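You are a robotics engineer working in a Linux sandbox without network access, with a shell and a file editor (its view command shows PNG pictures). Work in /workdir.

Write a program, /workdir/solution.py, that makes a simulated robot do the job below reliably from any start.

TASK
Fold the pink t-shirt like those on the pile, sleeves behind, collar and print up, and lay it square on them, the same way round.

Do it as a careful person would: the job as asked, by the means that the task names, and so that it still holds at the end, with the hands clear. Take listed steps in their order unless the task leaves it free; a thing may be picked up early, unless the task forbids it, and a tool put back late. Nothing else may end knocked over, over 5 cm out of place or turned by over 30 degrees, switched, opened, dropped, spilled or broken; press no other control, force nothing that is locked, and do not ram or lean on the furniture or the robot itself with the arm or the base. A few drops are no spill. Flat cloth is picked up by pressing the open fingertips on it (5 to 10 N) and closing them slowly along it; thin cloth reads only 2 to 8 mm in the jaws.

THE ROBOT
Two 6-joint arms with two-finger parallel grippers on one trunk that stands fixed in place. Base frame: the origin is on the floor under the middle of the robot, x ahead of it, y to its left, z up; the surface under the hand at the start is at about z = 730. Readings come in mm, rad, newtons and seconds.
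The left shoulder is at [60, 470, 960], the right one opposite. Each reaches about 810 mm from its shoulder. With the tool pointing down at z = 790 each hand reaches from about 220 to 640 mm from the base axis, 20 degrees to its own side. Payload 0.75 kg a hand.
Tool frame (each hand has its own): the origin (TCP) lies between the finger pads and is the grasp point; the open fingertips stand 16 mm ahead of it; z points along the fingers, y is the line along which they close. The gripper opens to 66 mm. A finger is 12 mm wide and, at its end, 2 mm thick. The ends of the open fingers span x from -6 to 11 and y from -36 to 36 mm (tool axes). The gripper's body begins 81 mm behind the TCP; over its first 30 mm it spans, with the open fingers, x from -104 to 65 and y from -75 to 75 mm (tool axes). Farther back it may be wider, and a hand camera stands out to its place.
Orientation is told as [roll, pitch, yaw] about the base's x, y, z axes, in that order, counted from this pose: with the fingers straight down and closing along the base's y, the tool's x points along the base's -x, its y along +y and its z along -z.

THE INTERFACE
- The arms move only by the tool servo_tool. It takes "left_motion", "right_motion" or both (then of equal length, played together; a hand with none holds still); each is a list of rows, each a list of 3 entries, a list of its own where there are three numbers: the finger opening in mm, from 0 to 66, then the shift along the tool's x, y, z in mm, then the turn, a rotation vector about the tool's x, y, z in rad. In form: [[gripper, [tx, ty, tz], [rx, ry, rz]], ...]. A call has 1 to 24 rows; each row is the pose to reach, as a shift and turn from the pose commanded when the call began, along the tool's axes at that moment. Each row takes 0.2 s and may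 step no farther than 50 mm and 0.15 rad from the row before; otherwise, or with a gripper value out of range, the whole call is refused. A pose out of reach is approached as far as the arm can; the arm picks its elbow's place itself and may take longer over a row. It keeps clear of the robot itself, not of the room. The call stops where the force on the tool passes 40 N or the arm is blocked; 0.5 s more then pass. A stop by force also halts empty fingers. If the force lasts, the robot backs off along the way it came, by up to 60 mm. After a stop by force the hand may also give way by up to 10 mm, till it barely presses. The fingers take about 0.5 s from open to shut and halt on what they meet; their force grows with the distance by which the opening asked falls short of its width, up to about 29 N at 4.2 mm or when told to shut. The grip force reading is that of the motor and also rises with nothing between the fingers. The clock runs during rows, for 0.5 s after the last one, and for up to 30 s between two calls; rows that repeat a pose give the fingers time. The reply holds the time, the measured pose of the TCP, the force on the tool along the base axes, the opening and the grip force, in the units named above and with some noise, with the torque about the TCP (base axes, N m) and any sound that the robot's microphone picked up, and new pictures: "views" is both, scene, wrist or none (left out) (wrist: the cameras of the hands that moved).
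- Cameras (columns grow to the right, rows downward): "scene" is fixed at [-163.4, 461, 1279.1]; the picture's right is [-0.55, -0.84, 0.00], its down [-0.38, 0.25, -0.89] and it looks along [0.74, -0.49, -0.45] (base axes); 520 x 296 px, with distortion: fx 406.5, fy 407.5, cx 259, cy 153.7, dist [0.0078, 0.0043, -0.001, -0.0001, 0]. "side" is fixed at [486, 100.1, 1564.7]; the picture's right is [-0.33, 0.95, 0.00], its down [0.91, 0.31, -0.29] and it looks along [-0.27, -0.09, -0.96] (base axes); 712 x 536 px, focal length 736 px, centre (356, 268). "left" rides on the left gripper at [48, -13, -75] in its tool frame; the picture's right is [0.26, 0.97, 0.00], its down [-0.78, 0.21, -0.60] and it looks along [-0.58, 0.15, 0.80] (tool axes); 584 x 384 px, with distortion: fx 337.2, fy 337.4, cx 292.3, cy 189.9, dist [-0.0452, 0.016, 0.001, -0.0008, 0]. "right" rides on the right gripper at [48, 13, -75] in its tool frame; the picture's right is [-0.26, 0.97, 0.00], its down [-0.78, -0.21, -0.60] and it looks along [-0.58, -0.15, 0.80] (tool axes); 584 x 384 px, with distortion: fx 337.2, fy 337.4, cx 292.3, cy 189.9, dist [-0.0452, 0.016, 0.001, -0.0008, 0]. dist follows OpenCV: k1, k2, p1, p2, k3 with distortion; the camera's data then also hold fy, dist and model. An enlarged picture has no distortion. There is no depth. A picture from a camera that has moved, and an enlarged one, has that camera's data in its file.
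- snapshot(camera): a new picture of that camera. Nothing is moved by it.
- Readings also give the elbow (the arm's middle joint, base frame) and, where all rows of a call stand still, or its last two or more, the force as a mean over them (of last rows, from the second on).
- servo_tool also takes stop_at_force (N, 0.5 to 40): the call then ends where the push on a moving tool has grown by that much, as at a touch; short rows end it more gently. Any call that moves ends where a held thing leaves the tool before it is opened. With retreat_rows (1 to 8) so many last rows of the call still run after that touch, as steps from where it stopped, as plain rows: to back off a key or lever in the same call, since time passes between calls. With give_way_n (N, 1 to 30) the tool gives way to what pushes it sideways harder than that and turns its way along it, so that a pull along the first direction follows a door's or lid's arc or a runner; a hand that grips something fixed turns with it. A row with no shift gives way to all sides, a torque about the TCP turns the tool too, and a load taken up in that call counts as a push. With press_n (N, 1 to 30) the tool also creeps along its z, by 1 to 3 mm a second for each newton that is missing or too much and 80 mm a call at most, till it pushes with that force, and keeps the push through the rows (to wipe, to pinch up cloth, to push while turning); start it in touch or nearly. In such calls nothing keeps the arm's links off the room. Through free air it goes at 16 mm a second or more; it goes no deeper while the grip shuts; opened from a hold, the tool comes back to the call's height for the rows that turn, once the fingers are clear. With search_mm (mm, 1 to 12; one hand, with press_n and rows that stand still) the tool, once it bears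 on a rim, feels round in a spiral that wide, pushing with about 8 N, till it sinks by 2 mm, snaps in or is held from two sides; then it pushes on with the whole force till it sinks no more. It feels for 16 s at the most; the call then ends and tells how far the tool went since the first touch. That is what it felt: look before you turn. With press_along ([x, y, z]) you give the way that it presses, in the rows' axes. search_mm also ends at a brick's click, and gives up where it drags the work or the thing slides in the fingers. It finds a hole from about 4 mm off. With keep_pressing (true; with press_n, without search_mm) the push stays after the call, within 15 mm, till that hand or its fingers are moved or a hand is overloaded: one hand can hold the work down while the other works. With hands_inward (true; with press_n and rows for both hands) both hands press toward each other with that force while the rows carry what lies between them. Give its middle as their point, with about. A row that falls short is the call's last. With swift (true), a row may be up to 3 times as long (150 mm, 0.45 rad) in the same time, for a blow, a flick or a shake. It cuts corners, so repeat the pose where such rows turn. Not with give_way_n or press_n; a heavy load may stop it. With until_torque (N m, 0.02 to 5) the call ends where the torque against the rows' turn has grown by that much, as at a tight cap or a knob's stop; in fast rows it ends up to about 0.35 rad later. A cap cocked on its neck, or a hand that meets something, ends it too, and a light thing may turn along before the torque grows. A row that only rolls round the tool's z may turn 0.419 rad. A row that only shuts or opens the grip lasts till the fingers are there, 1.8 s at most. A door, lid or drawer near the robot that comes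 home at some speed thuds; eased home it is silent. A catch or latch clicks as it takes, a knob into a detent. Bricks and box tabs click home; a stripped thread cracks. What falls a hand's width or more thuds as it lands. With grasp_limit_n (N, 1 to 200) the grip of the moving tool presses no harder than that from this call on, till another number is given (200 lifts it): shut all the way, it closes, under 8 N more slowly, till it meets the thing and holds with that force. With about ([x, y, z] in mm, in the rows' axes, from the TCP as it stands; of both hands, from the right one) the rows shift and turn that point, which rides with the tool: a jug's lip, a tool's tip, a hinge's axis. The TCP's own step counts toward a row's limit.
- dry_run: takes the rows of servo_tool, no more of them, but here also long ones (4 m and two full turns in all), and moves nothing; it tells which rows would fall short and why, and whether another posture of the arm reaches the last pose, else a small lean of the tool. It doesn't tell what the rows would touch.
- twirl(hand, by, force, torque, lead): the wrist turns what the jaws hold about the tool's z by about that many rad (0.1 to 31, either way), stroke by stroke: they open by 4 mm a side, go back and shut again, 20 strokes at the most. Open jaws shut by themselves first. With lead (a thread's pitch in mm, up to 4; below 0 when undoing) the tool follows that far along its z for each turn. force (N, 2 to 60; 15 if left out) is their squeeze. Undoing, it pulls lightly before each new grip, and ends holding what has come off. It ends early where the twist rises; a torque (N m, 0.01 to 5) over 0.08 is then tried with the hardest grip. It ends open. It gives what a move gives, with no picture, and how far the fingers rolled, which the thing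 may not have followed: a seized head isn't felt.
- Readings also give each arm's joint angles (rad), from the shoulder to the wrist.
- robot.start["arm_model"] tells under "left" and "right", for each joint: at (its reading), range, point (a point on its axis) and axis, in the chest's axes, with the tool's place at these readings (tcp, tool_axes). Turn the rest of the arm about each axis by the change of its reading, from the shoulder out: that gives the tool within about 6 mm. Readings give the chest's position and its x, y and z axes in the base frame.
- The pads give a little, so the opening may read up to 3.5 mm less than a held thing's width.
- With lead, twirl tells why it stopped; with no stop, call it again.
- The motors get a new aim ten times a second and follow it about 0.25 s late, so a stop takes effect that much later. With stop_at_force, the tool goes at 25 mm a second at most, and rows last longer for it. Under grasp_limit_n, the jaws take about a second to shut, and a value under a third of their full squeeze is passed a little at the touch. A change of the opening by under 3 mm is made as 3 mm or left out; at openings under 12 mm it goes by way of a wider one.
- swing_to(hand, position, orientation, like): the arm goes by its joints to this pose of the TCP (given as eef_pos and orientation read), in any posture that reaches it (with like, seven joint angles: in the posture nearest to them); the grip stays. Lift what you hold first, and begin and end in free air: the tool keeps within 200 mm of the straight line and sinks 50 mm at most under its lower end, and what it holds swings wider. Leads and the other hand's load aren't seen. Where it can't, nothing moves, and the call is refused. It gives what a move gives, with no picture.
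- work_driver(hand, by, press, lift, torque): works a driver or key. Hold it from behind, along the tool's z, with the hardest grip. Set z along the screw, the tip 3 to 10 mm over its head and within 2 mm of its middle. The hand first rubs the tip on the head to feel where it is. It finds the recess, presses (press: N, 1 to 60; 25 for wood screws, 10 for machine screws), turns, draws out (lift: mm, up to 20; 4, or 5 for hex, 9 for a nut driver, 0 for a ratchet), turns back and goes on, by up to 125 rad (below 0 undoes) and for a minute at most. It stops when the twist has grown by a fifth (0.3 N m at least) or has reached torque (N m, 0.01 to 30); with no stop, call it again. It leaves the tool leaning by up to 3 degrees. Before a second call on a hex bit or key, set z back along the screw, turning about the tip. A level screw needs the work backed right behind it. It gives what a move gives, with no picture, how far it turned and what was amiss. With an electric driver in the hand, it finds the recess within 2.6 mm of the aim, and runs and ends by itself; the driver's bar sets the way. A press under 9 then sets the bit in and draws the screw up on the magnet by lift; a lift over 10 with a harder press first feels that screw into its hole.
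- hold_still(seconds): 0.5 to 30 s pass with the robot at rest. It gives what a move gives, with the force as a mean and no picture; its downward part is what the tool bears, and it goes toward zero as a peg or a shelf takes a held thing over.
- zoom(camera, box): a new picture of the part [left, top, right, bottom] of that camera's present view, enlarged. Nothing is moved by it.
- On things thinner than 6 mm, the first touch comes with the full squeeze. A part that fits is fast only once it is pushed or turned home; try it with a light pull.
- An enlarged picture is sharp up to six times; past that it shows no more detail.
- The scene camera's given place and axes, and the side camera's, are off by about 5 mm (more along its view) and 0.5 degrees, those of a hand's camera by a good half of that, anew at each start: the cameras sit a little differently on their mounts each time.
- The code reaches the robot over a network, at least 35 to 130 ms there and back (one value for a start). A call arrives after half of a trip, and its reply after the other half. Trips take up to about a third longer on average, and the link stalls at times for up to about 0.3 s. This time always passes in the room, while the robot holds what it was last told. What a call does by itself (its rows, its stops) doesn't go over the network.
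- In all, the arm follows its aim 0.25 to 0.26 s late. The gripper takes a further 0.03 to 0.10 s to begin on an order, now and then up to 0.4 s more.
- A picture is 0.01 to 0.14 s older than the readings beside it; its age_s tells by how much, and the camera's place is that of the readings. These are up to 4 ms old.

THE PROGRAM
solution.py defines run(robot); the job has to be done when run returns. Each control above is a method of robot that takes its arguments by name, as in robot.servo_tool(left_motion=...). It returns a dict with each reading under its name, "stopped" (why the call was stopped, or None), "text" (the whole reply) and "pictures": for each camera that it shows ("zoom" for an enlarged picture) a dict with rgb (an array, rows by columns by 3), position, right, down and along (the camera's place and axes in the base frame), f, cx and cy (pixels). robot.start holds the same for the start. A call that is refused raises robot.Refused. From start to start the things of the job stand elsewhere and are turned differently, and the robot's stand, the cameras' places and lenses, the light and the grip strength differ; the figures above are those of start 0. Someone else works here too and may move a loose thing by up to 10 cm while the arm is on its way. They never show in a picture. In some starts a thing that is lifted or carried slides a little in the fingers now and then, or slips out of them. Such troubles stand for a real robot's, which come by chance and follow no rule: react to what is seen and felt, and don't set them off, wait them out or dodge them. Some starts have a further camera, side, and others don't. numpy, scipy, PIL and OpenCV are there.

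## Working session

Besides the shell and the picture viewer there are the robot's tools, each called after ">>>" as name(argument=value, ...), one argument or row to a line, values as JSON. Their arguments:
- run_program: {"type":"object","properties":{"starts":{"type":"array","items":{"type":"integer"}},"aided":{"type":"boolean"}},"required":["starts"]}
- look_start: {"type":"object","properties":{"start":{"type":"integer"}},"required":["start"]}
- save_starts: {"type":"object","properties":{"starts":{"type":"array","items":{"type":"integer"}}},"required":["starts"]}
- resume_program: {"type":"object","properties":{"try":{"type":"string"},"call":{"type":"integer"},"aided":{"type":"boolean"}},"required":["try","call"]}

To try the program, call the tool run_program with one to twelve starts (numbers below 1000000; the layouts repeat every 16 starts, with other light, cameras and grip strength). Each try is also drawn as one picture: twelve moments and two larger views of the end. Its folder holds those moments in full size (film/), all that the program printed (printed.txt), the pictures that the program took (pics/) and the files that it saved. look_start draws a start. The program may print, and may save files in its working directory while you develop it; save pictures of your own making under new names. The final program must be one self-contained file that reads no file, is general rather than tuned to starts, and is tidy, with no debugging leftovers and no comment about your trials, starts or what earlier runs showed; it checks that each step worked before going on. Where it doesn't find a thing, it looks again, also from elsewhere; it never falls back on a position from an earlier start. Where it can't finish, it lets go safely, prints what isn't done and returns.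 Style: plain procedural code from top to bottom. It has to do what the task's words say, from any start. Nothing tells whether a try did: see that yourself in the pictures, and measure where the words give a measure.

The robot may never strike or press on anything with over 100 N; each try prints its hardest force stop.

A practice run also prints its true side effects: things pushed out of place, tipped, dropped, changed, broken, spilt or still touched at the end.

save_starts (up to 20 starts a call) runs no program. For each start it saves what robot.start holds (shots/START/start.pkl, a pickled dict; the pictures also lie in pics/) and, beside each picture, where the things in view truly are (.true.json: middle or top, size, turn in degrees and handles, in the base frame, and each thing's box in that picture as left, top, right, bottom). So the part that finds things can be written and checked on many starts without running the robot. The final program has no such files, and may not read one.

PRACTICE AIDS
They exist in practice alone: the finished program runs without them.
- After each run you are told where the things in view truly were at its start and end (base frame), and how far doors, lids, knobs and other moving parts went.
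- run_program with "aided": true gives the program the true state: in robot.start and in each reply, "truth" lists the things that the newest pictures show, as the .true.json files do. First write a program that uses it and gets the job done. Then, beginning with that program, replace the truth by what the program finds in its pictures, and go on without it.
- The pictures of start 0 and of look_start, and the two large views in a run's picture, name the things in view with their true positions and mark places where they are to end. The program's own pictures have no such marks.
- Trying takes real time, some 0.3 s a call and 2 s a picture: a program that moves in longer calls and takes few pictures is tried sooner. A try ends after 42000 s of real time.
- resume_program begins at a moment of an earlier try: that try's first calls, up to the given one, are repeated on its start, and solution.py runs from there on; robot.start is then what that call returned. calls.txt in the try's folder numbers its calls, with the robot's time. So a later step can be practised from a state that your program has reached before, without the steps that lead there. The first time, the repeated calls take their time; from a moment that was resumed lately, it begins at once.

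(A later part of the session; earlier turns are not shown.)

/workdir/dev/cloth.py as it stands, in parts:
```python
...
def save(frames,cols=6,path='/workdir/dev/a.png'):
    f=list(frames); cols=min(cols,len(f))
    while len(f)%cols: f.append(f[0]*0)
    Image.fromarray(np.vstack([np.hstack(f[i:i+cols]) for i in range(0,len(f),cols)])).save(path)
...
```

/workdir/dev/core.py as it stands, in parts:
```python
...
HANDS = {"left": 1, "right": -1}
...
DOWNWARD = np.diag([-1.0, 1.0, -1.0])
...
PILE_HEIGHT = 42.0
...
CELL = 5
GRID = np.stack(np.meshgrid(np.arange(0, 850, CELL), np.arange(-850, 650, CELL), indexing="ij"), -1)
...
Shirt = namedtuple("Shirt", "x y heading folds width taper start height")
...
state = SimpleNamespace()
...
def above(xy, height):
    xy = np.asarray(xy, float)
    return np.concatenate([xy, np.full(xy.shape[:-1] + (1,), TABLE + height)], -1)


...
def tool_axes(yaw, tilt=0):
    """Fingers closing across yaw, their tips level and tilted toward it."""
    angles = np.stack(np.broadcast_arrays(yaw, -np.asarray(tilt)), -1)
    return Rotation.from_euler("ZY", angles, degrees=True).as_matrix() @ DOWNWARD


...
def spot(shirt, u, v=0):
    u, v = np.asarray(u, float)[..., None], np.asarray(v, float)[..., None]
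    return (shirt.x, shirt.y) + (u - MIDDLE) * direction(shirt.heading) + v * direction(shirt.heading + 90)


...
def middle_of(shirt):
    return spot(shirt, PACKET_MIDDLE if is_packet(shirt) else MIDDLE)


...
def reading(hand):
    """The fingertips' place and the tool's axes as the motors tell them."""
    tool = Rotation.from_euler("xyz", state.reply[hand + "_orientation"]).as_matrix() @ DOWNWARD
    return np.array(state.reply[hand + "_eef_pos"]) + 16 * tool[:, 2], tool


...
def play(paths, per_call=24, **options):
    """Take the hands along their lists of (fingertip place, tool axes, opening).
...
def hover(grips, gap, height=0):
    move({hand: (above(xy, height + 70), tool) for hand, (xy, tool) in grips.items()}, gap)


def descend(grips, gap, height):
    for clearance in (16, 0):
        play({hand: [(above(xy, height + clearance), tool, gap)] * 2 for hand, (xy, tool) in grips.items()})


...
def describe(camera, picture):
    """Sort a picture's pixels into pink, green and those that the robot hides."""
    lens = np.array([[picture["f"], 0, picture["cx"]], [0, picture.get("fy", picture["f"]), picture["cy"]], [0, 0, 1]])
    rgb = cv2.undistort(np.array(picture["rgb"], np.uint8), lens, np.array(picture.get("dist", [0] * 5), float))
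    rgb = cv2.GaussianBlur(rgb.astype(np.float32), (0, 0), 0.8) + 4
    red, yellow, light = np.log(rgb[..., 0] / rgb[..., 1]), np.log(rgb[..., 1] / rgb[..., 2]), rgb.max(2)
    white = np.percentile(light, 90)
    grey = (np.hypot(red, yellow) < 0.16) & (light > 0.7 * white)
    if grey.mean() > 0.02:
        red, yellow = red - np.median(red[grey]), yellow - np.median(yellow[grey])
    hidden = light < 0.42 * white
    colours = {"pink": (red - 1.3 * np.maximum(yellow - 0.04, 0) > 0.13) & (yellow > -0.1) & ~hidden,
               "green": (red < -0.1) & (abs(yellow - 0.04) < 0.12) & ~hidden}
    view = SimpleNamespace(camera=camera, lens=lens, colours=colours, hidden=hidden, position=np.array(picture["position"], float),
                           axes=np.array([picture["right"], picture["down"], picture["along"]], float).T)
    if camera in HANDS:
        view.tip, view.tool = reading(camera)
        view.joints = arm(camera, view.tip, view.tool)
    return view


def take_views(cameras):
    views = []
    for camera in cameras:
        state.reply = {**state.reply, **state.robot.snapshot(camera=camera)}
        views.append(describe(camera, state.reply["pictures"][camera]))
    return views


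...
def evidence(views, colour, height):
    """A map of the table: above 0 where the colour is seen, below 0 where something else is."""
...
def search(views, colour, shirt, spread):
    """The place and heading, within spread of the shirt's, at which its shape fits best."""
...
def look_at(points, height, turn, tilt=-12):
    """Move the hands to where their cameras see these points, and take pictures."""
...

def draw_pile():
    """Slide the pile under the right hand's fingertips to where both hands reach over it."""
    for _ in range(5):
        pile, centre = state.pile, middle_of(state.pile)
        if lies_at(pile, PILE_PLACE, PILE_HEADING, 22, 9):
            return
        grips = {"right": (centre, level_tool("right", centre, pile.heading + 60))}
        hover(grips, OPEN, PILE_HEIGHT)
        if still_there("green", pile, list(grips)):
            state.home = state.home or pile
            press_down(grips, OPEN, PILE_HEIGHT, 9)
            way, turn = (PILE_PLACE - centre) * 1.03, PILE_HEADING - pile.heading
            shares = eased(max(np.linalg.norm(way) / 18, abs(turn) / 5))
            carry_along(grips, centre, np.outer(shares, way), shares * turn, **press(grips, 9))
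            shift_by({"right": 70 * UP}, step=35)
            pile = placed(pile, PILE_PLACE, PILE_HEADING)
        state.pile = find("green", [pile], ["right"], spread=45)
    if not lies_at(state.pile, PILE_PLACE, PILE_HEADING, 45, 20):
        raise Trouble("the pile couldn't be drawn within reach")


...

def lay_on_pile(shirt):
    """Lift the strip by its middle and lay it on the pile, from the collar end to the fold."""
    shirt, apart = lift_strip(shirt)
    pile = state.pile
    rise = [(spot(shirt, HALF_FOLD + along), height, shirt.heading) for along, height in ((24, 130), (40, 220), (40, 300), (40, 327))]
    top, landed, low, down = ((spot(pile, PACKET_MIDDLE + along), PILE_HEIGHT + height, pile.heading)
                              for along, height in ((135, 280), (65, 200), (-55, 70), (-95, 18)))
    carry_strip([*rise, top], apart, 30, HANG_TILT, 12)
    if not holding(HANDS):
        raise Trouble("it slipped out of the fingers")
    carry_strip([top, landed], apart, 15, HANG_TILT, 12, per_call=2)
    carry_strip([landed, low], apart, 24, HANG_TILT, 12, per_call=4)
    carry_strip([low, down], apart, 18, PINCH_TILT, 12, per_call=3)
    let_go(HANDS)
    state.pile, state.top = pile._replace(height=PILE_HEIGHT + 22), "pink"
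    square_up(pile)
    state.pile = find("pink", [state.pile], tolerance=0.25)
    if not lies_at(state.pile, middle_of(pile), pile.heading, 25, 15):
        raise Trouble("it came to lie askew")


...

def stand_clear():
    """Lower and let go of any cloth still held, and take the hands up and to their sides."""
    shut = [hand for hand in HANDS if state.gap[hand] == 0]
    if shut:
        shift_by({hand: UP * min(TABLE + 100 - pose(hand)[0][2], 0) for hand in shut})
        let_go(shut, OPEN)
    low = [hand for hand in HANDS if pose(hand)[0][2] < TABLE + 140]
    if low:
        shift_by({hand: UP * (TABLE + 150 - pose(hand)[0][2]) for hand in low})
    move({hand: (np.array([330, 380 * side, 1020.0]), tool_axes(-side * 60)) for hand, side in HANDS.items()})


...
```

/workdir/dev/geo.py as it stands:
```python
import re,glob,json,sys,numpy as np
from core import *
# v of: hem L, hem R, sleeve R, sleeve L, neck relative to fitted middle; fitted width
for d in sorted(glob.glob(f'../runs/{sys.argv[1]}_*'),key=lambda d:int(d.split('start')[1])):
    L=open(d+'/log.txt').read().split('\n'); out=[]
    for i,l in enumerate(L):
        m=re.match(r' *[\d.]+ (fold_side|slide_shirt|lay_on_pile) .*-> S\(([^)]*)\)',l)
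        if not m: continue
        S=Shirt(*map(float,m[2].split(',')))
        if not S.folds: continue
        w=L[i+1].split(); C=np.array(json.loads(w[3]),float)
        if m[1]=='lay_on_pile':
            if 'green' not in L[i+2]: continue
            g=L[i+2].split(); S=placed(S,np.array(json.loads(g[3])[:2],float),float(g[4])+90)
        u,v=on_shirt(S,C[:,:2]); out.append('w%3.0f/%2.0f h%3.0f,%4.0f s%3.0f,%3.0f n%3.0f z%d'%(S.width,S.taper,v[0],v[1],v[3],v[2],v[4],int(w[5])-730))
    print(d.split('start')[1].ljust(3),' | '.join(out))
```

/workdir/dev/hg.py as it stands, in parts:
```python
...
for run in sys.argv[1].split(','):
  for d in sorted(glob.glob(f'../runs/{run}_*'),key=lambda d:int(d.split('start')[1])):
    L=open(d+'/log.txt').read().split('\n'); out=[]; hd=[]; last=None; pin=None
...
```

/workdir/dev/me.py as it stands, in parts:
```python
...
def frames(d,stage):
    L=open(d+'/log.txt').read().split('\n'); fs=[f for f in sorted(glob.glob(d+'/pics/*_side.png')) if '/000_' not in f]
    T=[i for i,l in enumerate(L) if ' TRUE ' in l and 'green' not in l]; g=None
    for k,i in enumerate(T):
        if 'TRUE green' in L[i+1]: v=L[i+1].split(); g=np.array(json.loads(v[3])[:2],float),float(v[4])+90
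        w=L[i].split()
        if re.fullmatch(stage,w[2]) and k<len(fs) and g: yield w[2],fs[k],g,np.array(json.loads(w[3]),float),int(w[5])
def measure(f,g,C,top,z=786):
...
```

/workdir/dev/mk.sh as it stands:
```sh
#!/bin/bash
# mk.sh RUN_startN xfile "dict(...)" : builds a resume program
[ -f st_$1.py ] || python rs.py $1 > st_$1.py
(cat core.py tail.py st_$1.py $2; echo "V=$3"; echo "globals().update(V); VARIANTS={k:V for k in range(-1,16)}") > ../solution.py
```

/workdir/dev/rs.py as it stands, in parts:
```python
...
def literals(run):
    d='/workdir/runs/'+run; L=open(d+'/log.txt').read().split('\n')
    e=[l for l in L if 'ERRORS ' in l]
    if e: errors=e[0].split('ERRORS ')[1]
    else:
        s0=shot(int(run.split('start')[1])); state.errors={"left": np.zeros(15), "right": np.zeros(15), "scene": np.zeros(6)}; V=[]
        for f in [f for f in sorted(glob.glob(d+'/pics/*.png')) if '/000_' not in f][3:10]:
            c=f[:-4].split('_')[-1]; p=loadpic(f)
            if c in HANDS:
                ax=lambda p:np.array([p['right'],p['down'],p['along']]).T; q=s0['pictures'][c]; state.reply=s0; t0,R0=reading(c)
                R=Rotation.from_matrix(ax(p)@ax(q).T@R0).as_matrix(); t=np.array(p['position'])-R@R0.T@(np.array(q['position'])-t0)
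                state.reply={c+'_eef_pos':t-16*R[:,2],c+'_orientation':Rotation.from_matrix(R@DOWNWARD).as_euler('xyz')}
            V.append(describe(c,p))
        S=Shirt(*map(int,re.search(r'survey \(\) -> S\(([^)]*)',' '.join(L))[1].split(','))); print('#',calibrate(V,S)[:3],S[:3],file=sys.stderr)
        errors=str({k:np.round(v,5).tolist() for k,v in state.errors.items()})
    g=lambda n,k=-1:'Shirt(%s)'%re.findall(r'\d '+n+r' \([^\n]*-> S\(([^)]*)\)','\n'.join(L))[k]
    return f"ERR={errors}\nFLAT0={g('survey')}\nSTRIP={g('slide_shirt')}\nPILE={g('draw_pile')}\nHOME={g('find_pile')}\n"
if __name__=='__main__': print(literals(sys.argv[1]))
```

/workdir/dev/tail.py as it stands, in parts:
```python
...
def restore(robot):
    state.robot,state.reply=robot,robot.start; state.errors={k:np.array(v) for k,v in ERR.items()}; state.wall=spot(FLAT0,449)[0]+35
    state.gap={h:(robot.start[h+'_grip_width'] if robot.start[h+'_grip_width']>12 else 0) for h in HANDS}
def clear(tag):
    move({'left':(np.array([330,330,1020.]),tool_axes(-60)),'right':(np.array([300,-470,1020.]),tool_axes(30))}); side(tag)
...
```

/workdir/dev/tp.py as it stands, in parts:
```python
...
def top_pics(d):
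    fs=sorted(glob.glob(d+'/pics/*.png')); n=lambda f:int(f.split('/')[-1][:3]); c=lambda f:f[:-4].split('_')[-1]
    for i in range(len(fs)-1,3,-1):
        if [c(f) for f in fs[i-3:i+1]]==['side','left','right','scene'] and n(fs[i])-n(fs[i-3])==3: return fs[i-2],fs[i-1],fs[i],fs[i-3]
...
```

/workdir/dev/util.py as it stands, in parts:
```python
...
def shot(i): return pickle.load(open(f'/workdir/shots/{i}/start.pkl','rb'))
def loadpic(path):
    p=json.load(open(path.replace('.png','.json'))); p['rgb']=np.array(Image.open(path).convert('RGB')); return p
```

View /workdir/dev/a.png

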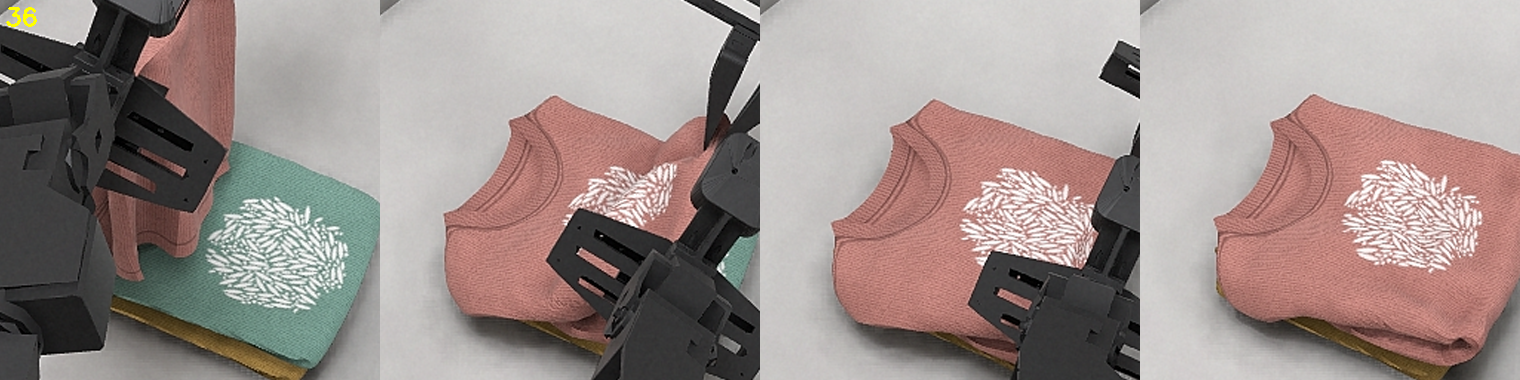

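```bash
cd /workdir/dev; rm -f a.png; python me.py 029 ; awk '$1>118 && $1<156' ../runs/029_start36/log.txt | grep '    \. ' | cut -c1-150
```

```text
029_32  size 203x234 w 176/183/191 edges L +8 R +6 N +8 F -4 out 14, 7 fill 0.82 neck  76,  1 h43 CUT 
029_33  size 197x183 w 197/195/197 edges L +4 R +4 N-42 F -4 out  1, 2 fill 0.58 neck  97,-23 h44 CUT 
029_34  size 201x232 w 190/193/201 edges L+10 R +2 N -2 F +6 out  6, 2 fill 0.90 neck  98,  1 h38 
029_36  size 234x240 w 209/208/220 edges L+24 R+22 N +6 F +4 out 21,11 fill 0.83 neck 103,-10 h40 
029_37  size 176x239 w 159/167/176 edges L +0 R-14 N+12 F -2 out  4, 5 fill 0.88 neck  89, -2 h48 
029_39  size 210x229 w 192/198/210 edges L+10 R+12 N +6 F -6 out  8, 4 fill 0.88 neck  82,-12 h40 
029_40  size 192x232 w 183/185/190 edges L +0 R +2 N+10 F -6 out  3, 4 fill 0.90 neck  92,-10 h42 
029_42  size 204x230 w 188/196/202 edges L +8 R +8 N +2 F -0 out  4, 5 fill 0.89 neck  96,-18 h40 
029_43  size 204x229 w 181/186/197 edges L+12 R +4 N +0 F -0 out 13, 6 fill 0.84 neck  95,-10 h39 
029_44  size 208x232 w 189/198/208 edges L+16 R +4 N +4 F -0 out  5, 5 fill 0.87 neck  98,-25 h39 
029_45  size 200x223 w 165/189/199 edges L +0 R+10 N +4 F-10 out  5, 6 fill 0.86 neck  94,-12 h50 
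029_47  size 200x231 w 195/192/195 edges L +6 R +4 N +2 F +0 out  5, 3 fill 0.88 neck  90,-14 h37 
118.8     . 11 P l[411,155,741]w5.8/29F[-2,0,9] r[428,72,741]w5.8/29F[1,2,9]
120.0     . 3  l[407,158,760]w5.8/29F[4,-3,-4] r[423,64,745]w5.8/30F[7,8,-4]
121.6     . 5  l[422,164,854]w5.8/29F[0,-1,-3] r[438,63,851]w5.8/30F[0,0,-3]
125.8     . 16  l[512,-58,1061]w5.8/28F[-4,4,-2] r[537,-159,1064]w5.4/29F[1,2,0]
127.1     . 2  l[497,-65,1023]w5.8/28F[9,-9,2] r[528,-161,1034]w5.4/29F[10,3,0]
128.1     . 2  l[480,-69,1017]w5.8/29F[8,-8,0] r[505,-164,1018]w5.4/29F[9,3,-1]
129.0     . 2  l[460,-76,997]w5.8/29F[8,-8,-1] r[493,-169,999]w5.4/29F[7,2,-1]
130.0     . 2  l[444,-78,976]w5.8/28F[6,-9,-1] r[471,-173,977]w5.4/29F[8,2,-1]
130.8     . 1  l[441,-80,976]w5.8/29F[5,-7,-1] r[469,-174,973]w5.4/29F[7,3,-1]
132.1     . 3  l[403,-96,946]w5.8/28F[2,-1,2] r[433,-186,931]w5.4/30F[6,2,-1]
133.2     . 3  l[362,-105,885]w5.8/28F[0,-2,2] r[390,-199,885]w5.4/29F[6,3,-2]
134.5     . 3  l[328,-113,837]w5.8/28F[0,3,2] r[357,-209,849]w5.4/29F[2,1,2]
136.0     . 3  l[301,-121,808]w5.8/28F[-3,7,1] r[332,-218,807]w5.4/29F[2,0,-1]
136.9     . 2  l[286,-129,791]w5.8/28F[-3,7,2] r[316,-222,791]w5.4/29F[6,1,-1]
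142.9     . 2  l[287,-130,790]w23.7/0F[0,3,2] r[313,-222,790]w24.3/0F[2,0,-1]
144.3     . 4  l[278,-109,842]w23.7/0F[3,-8,-2] r[312,-247,847]w24.3/0F[2,2,-3]
146.0     . 5  l[391,-1,851]w45.8/0F[-6,6,0] r[475,-271,845]w46.4/0F[-6,-2,0]
147.1     . 3  l[397,-4,787]w45.8/0F[-2,2,2] r[484,-266,789]w46.4/0F[0,0,1]
148.1     . 2  l[395,0,769]w45.8/0F[1,0,2] r[476,-266,765]w46.4/0F[2,1,2]
149.0     . 2  l[402,-19,762]w45.8/0F[-5,9,1] r[466,-247,765]w46.4/0F[-3,-2,1]
150.0     . 2  l[410,-42,762]w45.8/0F[-8,14,2] r[463,-228,768]w46.4/0F[-4,-6,2]
150.9     . 2  l[410,-42,754]w45.8/0F[8,-9,-4] r[467,-227,767]w46.4/0F[-4,-5,4]
152.3     . 4  l[383,-10,859]w45.8/0F[1,0,-3] r[465,-246,847]w46.4/0F[0,0,-2]
154.8     . 9  l[309,77,1139]w65.6/0F[-3,5,-4] r[344,-268,1116]w65.9/0F[-1,-1,-3]
```

View /workdir/dev/a.png

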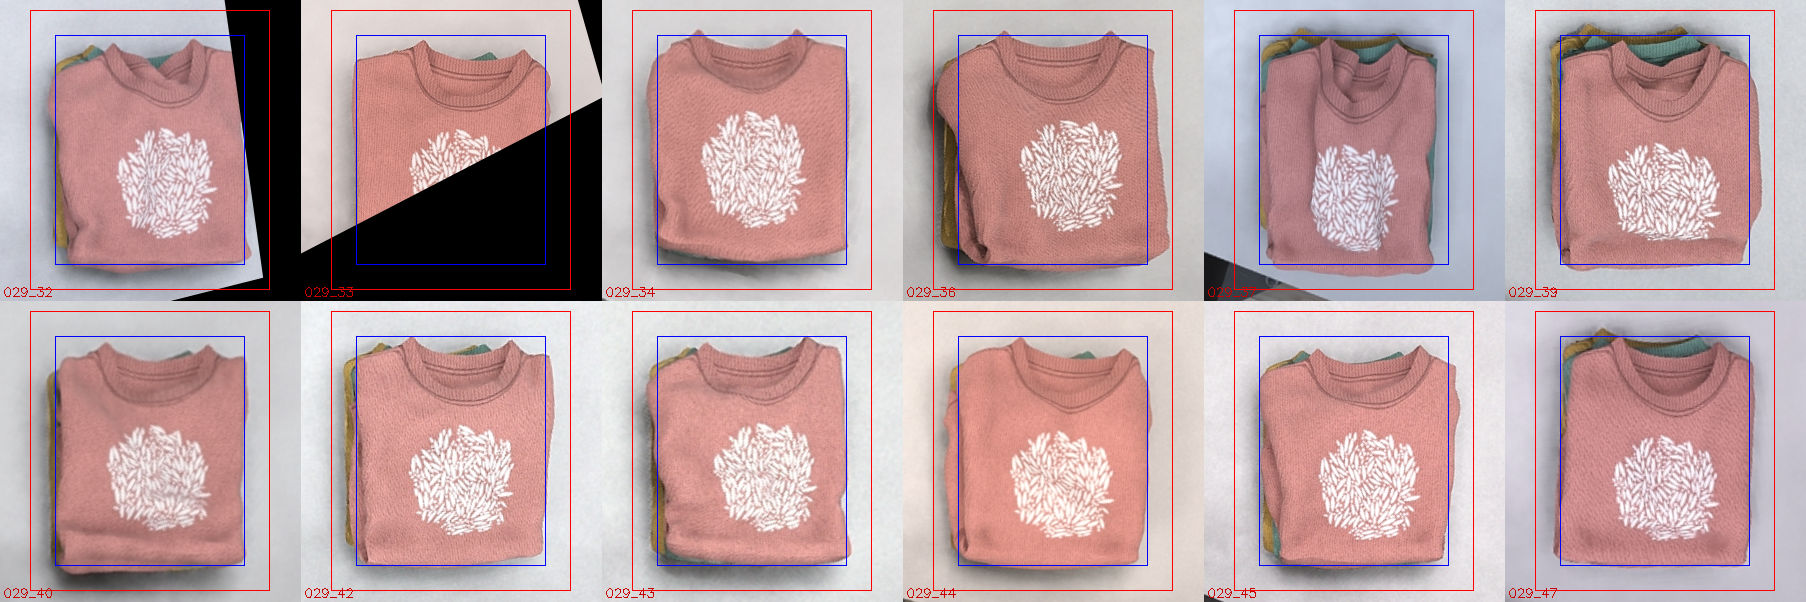

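```bash
cd /workdir/dev; for r in 028 029; do python geo.py $r | cut -c1-175; echo; done; grep -v '    \. ' ../runs/029_start37/log.txt >/dev/null; awk '$1>64 && $1<93' ../runs/029_start37/log.txt | grep '    \. ' | cut -c1-150
```

```text
14  w 80/-5 h 38,-168 s-44,-256 n -9 z24 | w 90/-5 h 45, -52 s-36, 50 n  8 z25 | w 91/-6 h 51, -51 s-28, 51 n  4 z24 | w 89/16 h 31, -38 s  1,  2 n -3 z82
17  w 85/-2 h 54,-173 s-48,-259 n-10 z21 | w 86/-7 h 61, -39 s-56, 45 n -1 z30 | w 90/-10 h 44, -41 s-51, 45 n -4 z26 | w 89/14 h 76, -38 s-12, 46 n -8 z88
18  w 86/ 1 h 41,-170 s-49,-257 n -4 z24 | w 91/-4 h 45, -33 s-50, 32 n -2 z31 | w 94/-1 h 39, -31 s-46, 34 n -9 z27 | w 95/ 5 h 45, -19 s  8, 30 n -9 z83
19  w 84/-4 h 41,-174 s-50,-263 n-12 z23 | w 89/-0 h 37, -35 s-56, 37 n -2 z28 | w 91/-1 h 35, -29 s-51, 41 n -2 z25 | w 94/ 1 h 69, -18 s  5, 42 n -1 z93
21  w 82/ 2 h 22,-172 s-44,-262 n-14 z22 | w 88/ 4 h 23, -49 s-50, 33 n-13 z24 | w 91/-0 h 20, -55 s-56, 27 n-22 z25 | w 88/30 h 24, -36 s -8, 12 n-12 z81
22  w 91/-2 h 60,-173 s 39,-258 n -4 z30 | w 94/-3 h 59, -42 s 39, 43 n -2 z27 | w 94/-5 h 61, -34 s 45, 48 n -1 z25 | w 98/-2 h 34, -21 s 34, 27 n -2 z83
23  w 88/-5 h 37,-176 s-45,-264 n-13 z21 | w 89/-5 h 36, -41 s-54, 43 n -7 z27 | w 90/-7 h 49, -33 s-47, 49 n -5 z23 | w 90/11 h 61, -19 s-36, 33 n -9 z84
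24  w 79/-6 h 35,-172 s-62,-268 n-22 z21 | w 85/-5 h 28, -40 s-70, 22 n -4 z30 | w 85/-6 h 30, -32 s-67, 25 n -4 z28 | w 78/18 h 28, -27 s-31, 45 n -7 z86
25  w 85/ 0 h 36,-178 s-50,-261 n-10 z21 | w 87/-5 h 38, -51 s-61, 40 n -8 z29 | w 89/-5 h 35, -44 s-57, 45 n -3 z23 | w 93/ 4 h 32, -22 s-22, 36 n-16 z88
27  w 83/-2 h 36,-176 s-58,-260 n -9 z22 | w 90/-3 h 41, -39 s-63, 36 n -4 z27 | w 92/-2 h 37, -34 s-58, 36 n -7 z25 | w 93/12 h 64, -65 s -2,  1 n -8 z84
28  w 77/-1 h 36,-170 s-57,-260 n-16 z22 | w 84/-7 h 42, -41 s-63, 28 n  2 z31 | w 85/-8 h 34, -38 s-67, 22 n -8 z25 | w 78/22 h 30, -16 s-25, 30 n-22 z89
29  w 87/-6 h 40,-177 s-48,-261 n-13 z23 | w 88/-3 h 34, -55 s-59, 33 n-14 z32 | w 89/-8 h 42, -48 s-54, 35 n-12 z31 | w 90/-7 h 59,   6 s  8, 49 n  1 z95

32  w 88/-0 h 61,-169 s-35,-257 n -4 z25 | w 86/-4 h 68, -28 s-49, 46 n  0 z32 | w 87/-2 h 51, -25 s-51, 39 n -9 z26 | w 91/ 6 h 66,  -5 s -7, 51 n  1 z85
33  w 91/-7 h 60,-175 s-35,-254 n -6 z21 | w 88/-7 h 57, -56 s-49, 42 n -5 z30 | w 88/-4 h 44, -50 s-52, 36 n-12 z30 | w 89/17 h 57,  -2 s 12, 33 n-23 z86
34  w 85/-5 h 45,-172 s-53,-257 n -7 z20 | w 91/-7 h 49, -38 s-57, 38 n  4 z31 | w 93/-6 h 53, -35 s-51, 42 n -2 z25 | w 95/ 2 h 43, -33 s -5, 23 n  1 z80
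36  w 84/ 6 h 30,-175 s-42,-256 n -7 z22 | w 91/-2 h 40, -45 s-50, 50 n -6 z25 | w 92/-2 h 40, -40 s-49, 51 n -6 z22
37  w 79/-3 h 26,-175 s -6,-257 n-13 z22 | w 75/-17 h 28, -38 s-25, 23 n 26 z41 | w 77/-17 h 25, -36 s-30, 17 n 10 z34 | w 80/ 7 h 52,  -8 s -1, 17 n -2 z90
39  w 85/ 3 h 41,-169 s-39,-262 n-13 z23 | w 89/-6 h 41, -50 s-52, 29 n -3 z29 | w 90/-10 h 52, -45 s-44, 36 n -0 z26 | w 93/13 h 42, -74 s -8,  8 n-12 z82
40  w 81/-6 h 54,-174 s-26,-259 n -9 z27 | w 87/-4 h 58, -38 s-26, 35 n -2 z32 | w 90/-7 h 53, -38 s-24, 37 n -3 z23 | w 91/ 4 h 51, -26 s  9, 34 n-10 z84
42  w 81/ 1 h 39,-169 s-15,-255 n-11 z23 | w 90/-5 h 49, -41 s-14, 55 n -6 z24 | w 89/-3 h 37, -40 s-18, 49 n-12 z24 | w 88/16 h 42, -53 s -8, 37 n-18 z82
43  w 83/-3 h 41,-172 s-37,-264 n-16 z21 | w 87/-5 h 43, -36 s-46, 31 n-10 z29 | w 88/-8 h 47, -34 s-43, 32 n-18 z26 | w 92/-1 h 26, -24 s -4, 41 n-10 z81
44  w 83/-1 h 46,-167 s-54,-256 n -7 z23 | w 91/-4 h 49, -54 s-55, 49 n -3 z26 | w 92/-6 h 45, -56 s-59, 44 n -8 z26 | w 97/11 h 75, -48 s-20, 25 n-25 z81
45  w 78/-0 h 19,-175 s-59,-265 n-16 z21 | w 84/-4 h 31, -34 s-71, 26 n  3 z28 | w 85/-2 h 27, -24 s-68, 29 n -5 z23 | w 80/23 h 43, -38 s-21, 32 n-12 z92
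47  w 88/-4 h 60,-174 s 32,-263 n-12 z22 | w 90/-1 h 67, -39 s 33, 34 n -7 z30 | w 94/-6 h 52, -37 s 35, 37 n -7 z27 | w102/-10 h 46, -36 s 12, 30 n-14 z79

 64.4     . 8  l[343,203,1066]w66.0/0F[-3,5,-3] r[316,-112,1068]w66.0/0F[-4,-8,-4]
 67.6     . 9  l[474,214,802]w43.9/0F[-6,3,0] r[455,-153,804]w43.9/0F[-7,-4,0]
 68.8     . 2  l[485,213,764]w43.9/0F[-1,2,1] r[463,-153,763]w43.9/0F[-7,-5,2]
 69.9     . 2  l[480,218,752]w43.9/0F[1,-1,2] r[465,-153,753]w43.9/0F[1,0,2]
 71.1     . 3 P l[480,218,743]w43.9/0F[0,0,2] r[465,-153,744]w43.9/0F[1,1,2]
 72.2     . 3 P l[481,217,740]w44.2/0F[-3,2,11] r[465,-154,734]w43.9/0F[-1,0,3]
 73.4     . 3 P l[481,217,740]w44.2/1F[0,0,9] r[465,-154,734]w44.2/0F[-6,-5,11]
 76.0     . 10 P l[468,221,740]w3.3/33F[6,-2,7] r[456,-155,733]w3.3/33F[7,4,9]
 77.3     . 3  l[455,224,756]w3.3/33F[5,-3,-3] r[444,-159,749]w3.3/33F[5,4,-3]
 79.8     . 9  l[314,229,892]w3.3/33F[4,-4,0] r[295,-145,893]w3.3/33F[4,5,-2]
 82.3     . 9  l[458,216,748]w3.6/33F[-6,3,2] r[440,-155,746]w3.3/33F[-7,-3,2]
 88.9     . 2  l[457,215,748]w24.4/0F[1,0,1] r[444,-153,745]w24.4/0F[-3,-4,1]
 90.3     . 4  l[457,218,804]w24.4/0F[0,1,-3] r[438,-156,802]w24.4/0F[-1,1,-4]
 92.8     . 9  l[325,211,1061]w66.0/0F[0,1,-3] r[296,-104,1070]w66.0/0F[-1,-6,-5]
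```

```bash
cd /workdir/dev; rm -f a.png; python st.py 029 fold_side:1 6 300
```

```text
(no output)
```

View /workdir/dev/a.png

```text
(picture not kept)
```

```bash
cd /workdir/dev; cat > vw.py <<'E'
# views rebuilt from a run's saved pictures
import sys,glob,re,json,numpy as np,core
from core import *
from util import loadpic,shot
S0=shot(0)
def view_of(f,d):
    c=f[:-4].split('_')[-1]; p=loadpic(f)
    if c in HANDS:
        ax=lambda p:np.array([p['right'],p['down'],p['along']]).T; q=S0['pictures'][c]; state.reply=S0; t0,R0=reading(c)
        R=Rotation.from_matrix(ax(p)@ax(q).T@R0).as_matrix(); t=np.array(p['position'])-R@R0.T@(np.array(q['position'])-t0)
        state.reply={c+'_eef_pos':t-16*R[:,2],c+'_orientation':Rotation.from_matrix(R@DOWNWARD).as_euler('xyz')}
    return describe(c,p)
def setup(d):
    L=open(d+'/log.txt').read(); state.errors={k:np.array(v) for k,v in eval(re.search(r'ERRORS (.*)',L)[1]).items()}; state.wall=700
    return L,(lambda n,k=-1:Shirt(*map(float,re.findall(r'\d '+n+r' \([^\n]*-> S\(([^)]*)\)',L)[k].split(','))))
def before_stage(d,L,stage,n):
    T=[l.split()[2] for l in L.split('\n') if ' TRUE ' in l and 'green' not in l]; fs=[f for f in sorted(glob.glob(d+'/pics/*.png')) if '/000_' not in f]
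    sd=[i for i,f in enumerate(fs) if f.endswith('_side.png')]; k=sd[T.index(stage)]
    return fs[k-n:k]
E
cat > ov.py <<'E'
from vw import *
from me import frames,measure
for run in sys.argv[1].split(','):
  for d in sorted(glob.glob(f'../runs/{run}_*'),key=lambda d:int(d.split('start')[1])):
    L,g=setup(d); pile=g('draw_pile')
    try: fs=before_stage(d,L,'lay_on_pile',3)
    except Exception: continue
    V=[view_of(f,d) for f in fs]
    u,v=np.meshgrid(np.arange(245,430,20),np.arange(-140,141,2),indexing='ij'); seen=evidence(V,'pink',PILE_HEIGHT+14)
    P=(spot(pile,u,v)-GRID[0,0])/CELL; m=ndimage.map_coordinates(seen,[P[...,0],P[...,1]],order=1)>0
    Lf=np.where(m,v,0).max(1); Rt=-np.where(m,v,0).min(1)
    F=list(frames(d,'stand_clear'))[:1]; t=measure(*F[0][1:])[0] if F else ''
    print(d[-11:].replace('start',''),'L',*['%3d'%x for x in Lf],' R',*['%3d'%x for x in Rt],'|',t[5:48])
E
python ov.py 028,029; grep -n '' ../runs/029_start36/calls.txt | sed -n '140,163p' | cut -c1-90; grep -n '' ../runs/029_start37/calls.txt | tail -75 | cut -c1-60 | head -30
```

```text
028_14 L  94  96  98 102 100 100 100 102 100  92  R  92  90  90  92  98  98 102 100  96  72 | 201x220 w 177/191/198 edges L +6 R +6 N -0 
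028_17 L  88  90  98 108 110 106 106 108 100  80  R  94  94  96  90  92  90  98 100  98  90 | 212x230 w 193/199/206 edges L+12 R+10 N +6 
028_18 L  94  94 100 104 108 106 108 108 102  64  R  96  94  92  92  92  92  94  94  92  66 | 209x221 w 189/195/202 edges L+12 R +8 N +2 
028_19 L  94  98 102 114 114 114 102 100 100  94  R  94  98  94  94  94  94  96  94  92  86 | 201x226 w 178/191/200 edges L+14 R -2 N +4 
028_21 L 100  98  96 102 104 104 106 104  98  66  R  94  94 100 104 104 104 104 106 102  98 | 215x221 w 178/202/215 edges L+10 R+16 N -4 
028_22 L 100 100 100 100  98  98  96  94  96  60  R  96  98  98 100 100 100  98  98  94  92 | 200x231 w 198/190/198 edges L +4 R +8 N +8 
028_23 L  90  88  90  92  96  94  96  90  90  80  R  98  98 100  96  98  98 102 102 102  82 | 193x237 w 178/182/191 edges L +2 R +2 N+14 
028_24 L  86  88  90  92  92  94  92  92  88  74  R  82  82  84  92  92  94  96  98  96  86 | 195x223 w 173/182/187 edges L -2 R +8 N -6 
028_25 L  92  96  96  96  96  96  96  98  94  66  R  94  96  96  96  96  96 100  98  96  54 | 194x219 w 183/187/193 edges L -2 R +6 N +6 
028_27 L  90  90  92  96  98  96  96  98  94  86  R  96 102 106 106 108 106 110 110 112 106 | 210x241 w 181/197/210 edges L+18 R +4 N +6 
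028_28 L  84  86  88  88  88  92  96  96  94  86  R  88  84  90  94  94  96 100 102  96  92 | 190x220 w 168/177/189 edges L -2 R +4 N -2 
028_29 L  90  88  96 102 104 102 100 104  94  60  R  88  84  80  76  68  72  74  78  78  46 | 192x214 w 175/174/178 edges L+16 R-14 N -0 
029_32 L  92  90  98 100 102 100 104 108 106  72  R  92  92  90  92  92  90  88  88  84  82 | 203x234 w 176/183/191 edges L +8 R +6 N +8 
029_33 L  94  96  96  96  98  98 100 100 102  96  R  88  94  94  94  96  98 100 102 102  94 | 197x183 w 197/195/197 edges L +4 R +4 N-42 
029_34 L 102 100 102 104 108 106 108 112 110  92  R  98 100 102 102 100  96  98  94  92  88 | 201x232 w 190/193/201 edges L+10 R +2 N -2 
029_36 L  92  96  96  96  98 100 108 118 114  96  R 104 104 102 104 102 100 100 100  96  96 | 234x240 w 209/208/220 edges L+24 R+22 N +6 
029_37 L  76  80  82  86  88  88  88  88  84  66  R  86  84  86  86  82  80  86  86  84  78 | 176x239 w 159/167/176 edges L +0 R-14 N+12 
029_39 L 102 100 104 104 102 100  98 100  92  86  R  96 100 102 104 106 106 110 110 102  72 | 210x229 w 192/198/210 edges L+10 R+12 N +6 
029_40 L 102  96  96  98  96  96  98  96  94  84  R  94  96  92  96  98  98 102 104 102  94 | 192x232 w 183/185/190 edges L +0 R +2 N+10 
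029_42 L  94 100 100 100  96  94  96  92  90  84  R  94  94  94  94 100 104 106 108 106 102 | 204x230 w 188/196/202 edges L +8 R +8 N +2 
029_43 L  92  88  88  96 100  98  94  98  92  62  R  94  96  94  92  94  94  96  96  92  92 | 204x229 w 181/186/197 edges L+12 R +4 N +0 
029_44 L  96 102 104 106 108 100 106 102  94  84  R  96  96  98 102 100 104 108 106 102  94 | 208x232 w 189/198/208 edges L+16 R +4 N +4 
029_45 L  80  84  92  94 100 102 100 104 104  68  R  92  94  96  96  98  98 100 102  96  92 | 200x223 w 165/189/199 edges L +0 R+10 N +4 
029_47 L 102 104 102 102  98  96  96  94  90  80  R  98 100 100  98  96  98  98  98  96  88 | 200x231 w 195/192/195 edges L +6 R +4 N +2 
140:140 154.8 s servo_tool
141:141 154.8 s snapshot
142:142 154.9 s snapshot
143:143 155.0 s snapshot
144:144 155.3 s snapshot
145:145 157.8 s servo_tool
146:146 157.8 s snapshot
147:147 162.5 s servo_tool
148:148 163.7 s servo_tool
149:149 164.7 s servo_tool
150:150 165.6 s servo_tool
151:151 167.8 s servo_tool
152:152 169.7 s servo_tool
153:153 171.1 s servo_tool
154:154 171.2 s snapshot
155:155 173.6 s servo_tool
156:156 173.7 s snapshot
157:157 177.7 s servo_tool
158:158 177.8 s snapshot
102:102 107.8 s snapshot
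103:103 108.0 s snapshot
104:104 111.7 s servo_tool
105:105 111.8 s snapshot
106:106 111.8 s snapshot
107:107 112.8 s servo_tool
108:108 113.8 s servo_tool
109:109 114.9 s servo_tool
110:110 116.1 s servo_tool
111:111 119.2 s servo_tool
112:112 122.3 s servo_tool
113:113 123.5 s servo_tool
114:114 125.7 s servo_tool
115:115 125.8 s snapshot
116:116 126.0 s snapshot
117:117 128.9 s servo_tool
118:118 129.0 s snapshot
119:119 129.1 s snapshot
120:120 129.2 s snapshot
121:121 129.3 s snapshot
122:122 130.3 s servo_tool
123:123 131.7 s servo_tool
124:124 132.9 s servo_tool
125:125 134.0 s servo_tool
126:126 138.4 s servo_tool
127:127 139.6 s servo_tool
128:128 141.2 s servo_tool
129:129 141.3 s snapshot
130:130 145.0 s servo_tool
131:131 145.1 s snapshot
```

```bash
cd /workdir/dev; cat > xn.py <<'E'
def profile(pile):
    views=look_at({h:above(middle_of(pile)+(0,s*55),PILE_HEIGHT+22) for h,s in HANDS.items()},330,0)+take_views(['scene'])
    u,v=np.meshgrid(np.arange(245,430,20),np.arange(-140,141,2),indexing='ij'); seen=evidence(views,'pink',PILE_HEIGHT+14)
    P=(spot(pile,u,v)-GRID[0,0])/CELL; m=ndimage.map_coordinates(seen,[P[...,0],P[...,1]],order=1)>0
    print('L',*['%3d'%x for x in np.where(m,v,0).max(1)],' R',*['%3d'%x for x in -np.where(m,v,0).min(1)])
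def nudge(pile,us,depth,z,tilt,gap):
    def beside(v):
        return {hand:(spot(pile,us[hand=='right'],side*v),tool_axes(pile.heading-side*90,tilt)) for hand,side in HANDS.items()}
    hover(beside(140),gap,PILE_HEIGHT); descend(beside(140),gap,z)
    for stops in ([(115,z)]*2,[(depth,z)]*2,[(depth,z)]*2,[(107,z+3),(127,z+15),(132,90),(132,130)]):
        play({hand:[(above(beside(v)[hand][0],h),beside(v)[hand][1],gap) for v,h in stops] for hand in HANDS})
def resumed(robot):
    restore(robot)
    for a in NUDGES:
        nudge(PILE,*a); profile(PILE); clear('stand_clear')
E
./mk.sh 029_start36 xn.py "dict(NUDGES=[((385,275),92,44,12,46),((385,275),82,47,12,46),((385,275),74,47,25,46)])"; cat st_029_start36.py | cut -c1-100
```

```text
ERR={'left': [-1.24484, 0.0373, 0.6459, -0.00445, -9e-05, -0.00065, -1.39327, -0.22442, -0.82541, 0.
FLAT0=Shirt(420,103,0,0,89,0,0,2)
STRIP=Shirt(430,113,8,2,92,-2,0,10)
PILE=Shirt(285,-180,17,2,89,0,225,34)
HOME=Shirt(264,-382,-2,2,89,0,225,34)
```

>>> resume_program(
  try="029_start36",
  call=144,
  aided=true,
)

```text
start 36: the program ran to its end; ended at 199 s after 39 calls; force stops 0; side effects: shirt pile was pushed out of place; picture: runs/030_start36/film.png
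truly, at the start (base frame, mm): stencilled pink t-shirt middle [428.0, 103.0, 732.0], its own corners (two of the hem, then the upper outer ends) [[196.0, 269.0, 732.0], [197.0, -64.0, 732.0], [544.0, -149.0, 733.0], [542.0, 356.0, 733.0]], the middle of its top edge [631.0, 104.0, 732.0], 100% lying open; folded green t-shirt middle [378.0, -385.0, 761.0], turned -91.0 degrees; folded yellow t-shirt middle [388.0, -383.0, 740.0], turned -93.0 degrees
truly, at the end (base frame, mm): stencilled pink t-shirt middle [371.0, -147.0, 787.0], its own corners (two of the hem, then the upper outer ends) [[422.0, -94.0, 778.0], [446.0, -172.0, 778.0], [420.0, -118.0, 783.0], [420.0, -135.0, 773.0]], the middle of its top edge [491.0, -126.0, 773.0], 29% lying open; shut orange tin middle [308.0, -658.0, 740.0], turned -110.0 degrees; shut purple tin middle [250.0, -720.0, 740.0], turned -78.0 degrees; shut green tin middle [357.0, -725.0, 740.0], turned -85.0 degrees; folded green t-shirt middle [392.0, -145.0, 761.0], turned -76.0 degrees
L 8 {'NUDGES': [((385, 275), 92, 44, 12, 46), ((385, 275), 82, 47, 12, 46), ((385, 275), 74, 47, 25, 46)]}
L  92  92  96  96  96  96 104 114 112  90  R  98  98 100 100 104 102 102 102  98  98
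L  92  96  92  94  98  96  98 112 110  90  R  92  94  94  96 102 102 104 102 102 100
L 102 102 102 102 102  96 100 118 116  90  R  78  84  84  88  94  96  96  96  96  94
t 198.6
```

```bash
cd /workdir/dev; rm -f a.png; python me.py 030 stand_clear; python - <<'E'
import glob,numpy as np
from PIL import Image
a=Image.open('/workdir/dev/a.png'); fs=[f for f in sorted(glob.glob('/workdir/runs/030_start36/pics/*_left.png')) if '/000_' not in f]
W=Image.new('RGB',(584*3,384+a.height)); W.paste(a,(0,0))
for i,f in enumerate(fs[-3:]): W.paste(Image.open(f),(584*i,a.height))
W.save('/workdir/dev/a.png')
E
```

```text
030_36 stand_clear size 232x241 w 207/206/221 edges L+28 R+16 N +6 F +6 out 22, 9 fill 0.83 neck 102, -6 h41 NUDGES:[((385,275),92,44,12,46),((385,275),8
030_36 stand_clear size 229x242 w 202/202/221 edges L+20 R+20 N +8 F +4 out 24, 6 fill 0.82 neck 101, -6 h41 NUDGES:[((385,275),92,44,12,46),((385,275),8
```

View /workdir/dev/a.png

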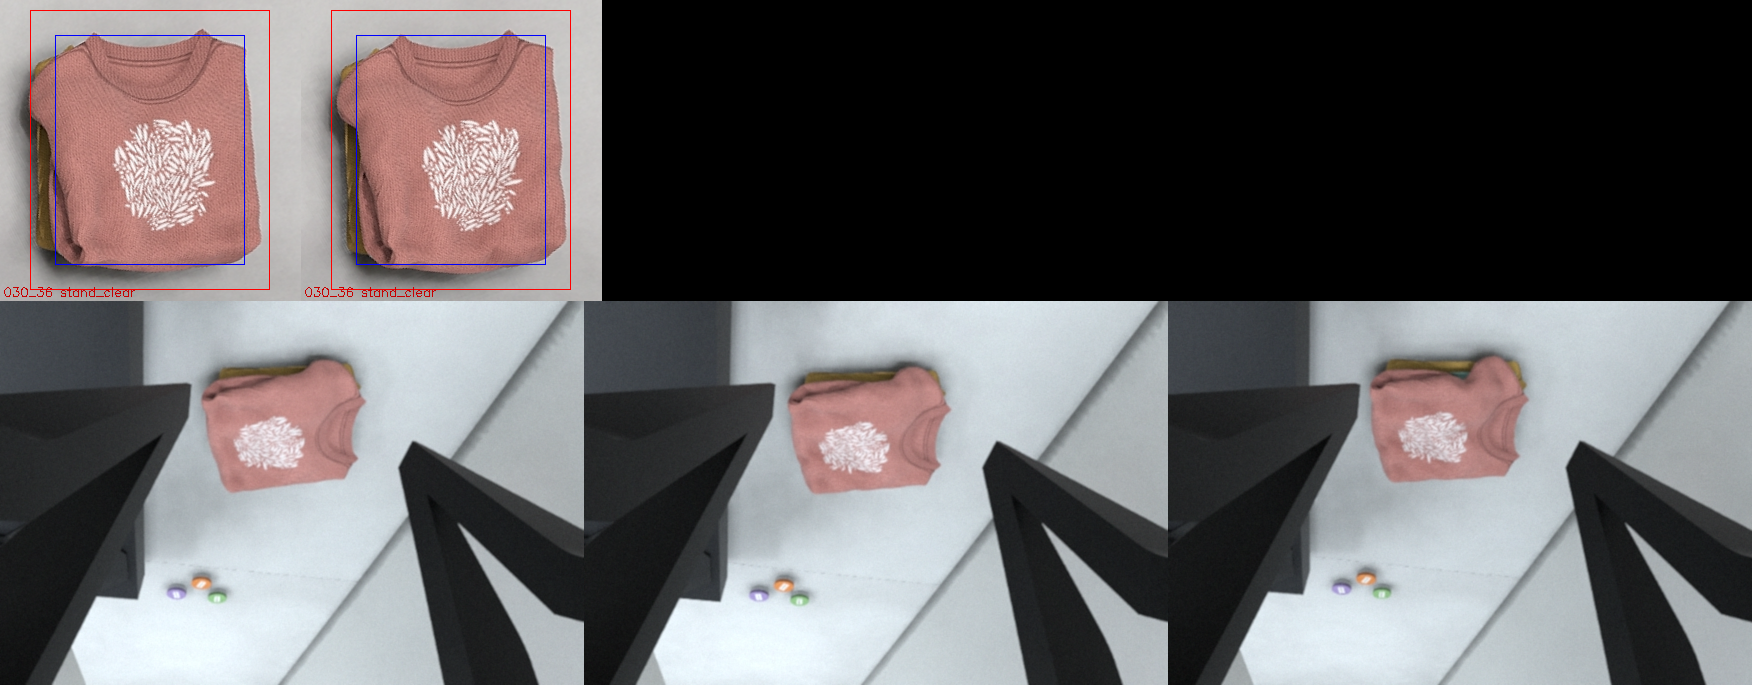

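```bash
cd /workdir/dev; ./mk.sh 029_start36 xn.py "dict(NUDGES=[((388,275),90,42,12,16),((388,275),82,44,12,16)])"
```

```text
(no output)
```

>>> resume_program(
  try="029_start36",
  call=144,
  aided=true,
)

```text
start 36: the program ran to its end; ended at 185 s after 26 calls; force stops 0; side effects: shirt pile was pushed out of place; picture: runs/031_start36/film.png
truly, at the start (base frame, mm): stencilled pink t-shirt middle [428.0, 103.0, 732.0], its own corners (two of the hem, then the upper outer ends) [[196.0, 269.0, 732.0], [197.0, -64.0, 732.0], [544.0, -149.0, 733.0], [542.0, 356.0, 733.0]], the middle of its top edge [631.0, 104.0, 732.0], 100% lying open; folded green t-shirt middle [378.0, -385.0, 761.0], turned -91.0 degrees; folded yellow t-shirt middle [388.0, -383.0, 740.0], turned -93.0 degrees
truly, at the end (base frame, mm): stencilled pink t-shirt middle [369.0, -157.0, 787.0], its own corners (two of the hem, then the upper outer ends) [[423.0, -102.0, 777.0], [442.0, -186.0, 778.0], [420.0, -130.0, 782.0], [419.0, -147.0, 773.0]], the middle of its top edge [492.0, -141.0, 773.0], 30% lying open; shut orange tin middle [308.0, -658.0, 740.0], turned -110.0 degrees; shut purple tin middle [250.0, -720.0, 740.0], turned -78.0 degrees; shut green tin middle [357.0, -725.0, 740.0], turned -85.0 degrees; folded green t-shirt middle [390.0, -156.0, 761.0], turned -79.0 degrees; folded yellow t-shirt middle [401.0, -140.0, 740.0], turned -79.0 degrees
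L 8 {'NUDGES': [((388, 275), 90, 42, 12, 16), ((388, 275), 82, 44, 12, 16)]}
L  98  96  96  96  98  96 100 110 106  90  R  94  94  94 102 106 104 106 106 104  96
L  98  96  94  94  98  96  98 108 106  84  R  92  88  92 102 104 106 110 108 108  92
t 184.9
```

```bash
cd /workdir/dev; cat > wl.py <<'E'
# wl.py RUN n : me.py's a.png plus the last n left-wrist pictures
import glob,sys
from PIL import Image
a=Image.open('/workdir/dev/a.png'); fs=[f for f in sorted(glob.glob(f'/workdir/runs/{sys.argv[1]}*/pics/*_left.png')) if '/000_' not in f][-int(sys.argv[2]):]
W=Image.new('RGB',(a.width+300*len(fs),max(a.height,300))); W.paste(a,(0,0))
for i,f in enumerate(fs): W.paste(Image.open(f).crop((180,25,400,245)).resize((300,300),Image.BICUBIC),(a.width+300*i,0))
W.save('/workdir/dev/a.png')
E
rm -f a.png; python me.py 031 stand_clear | cut -c1-130; python wl.py 031 2
```

```text
031_36 stand_clear size 235x242 w 208/206/221 edges L+30 R+16 N +6 F +8 out 23,11 fill 0.81 neck 103, -5 h42 NUDGES:[((388,275),90
```

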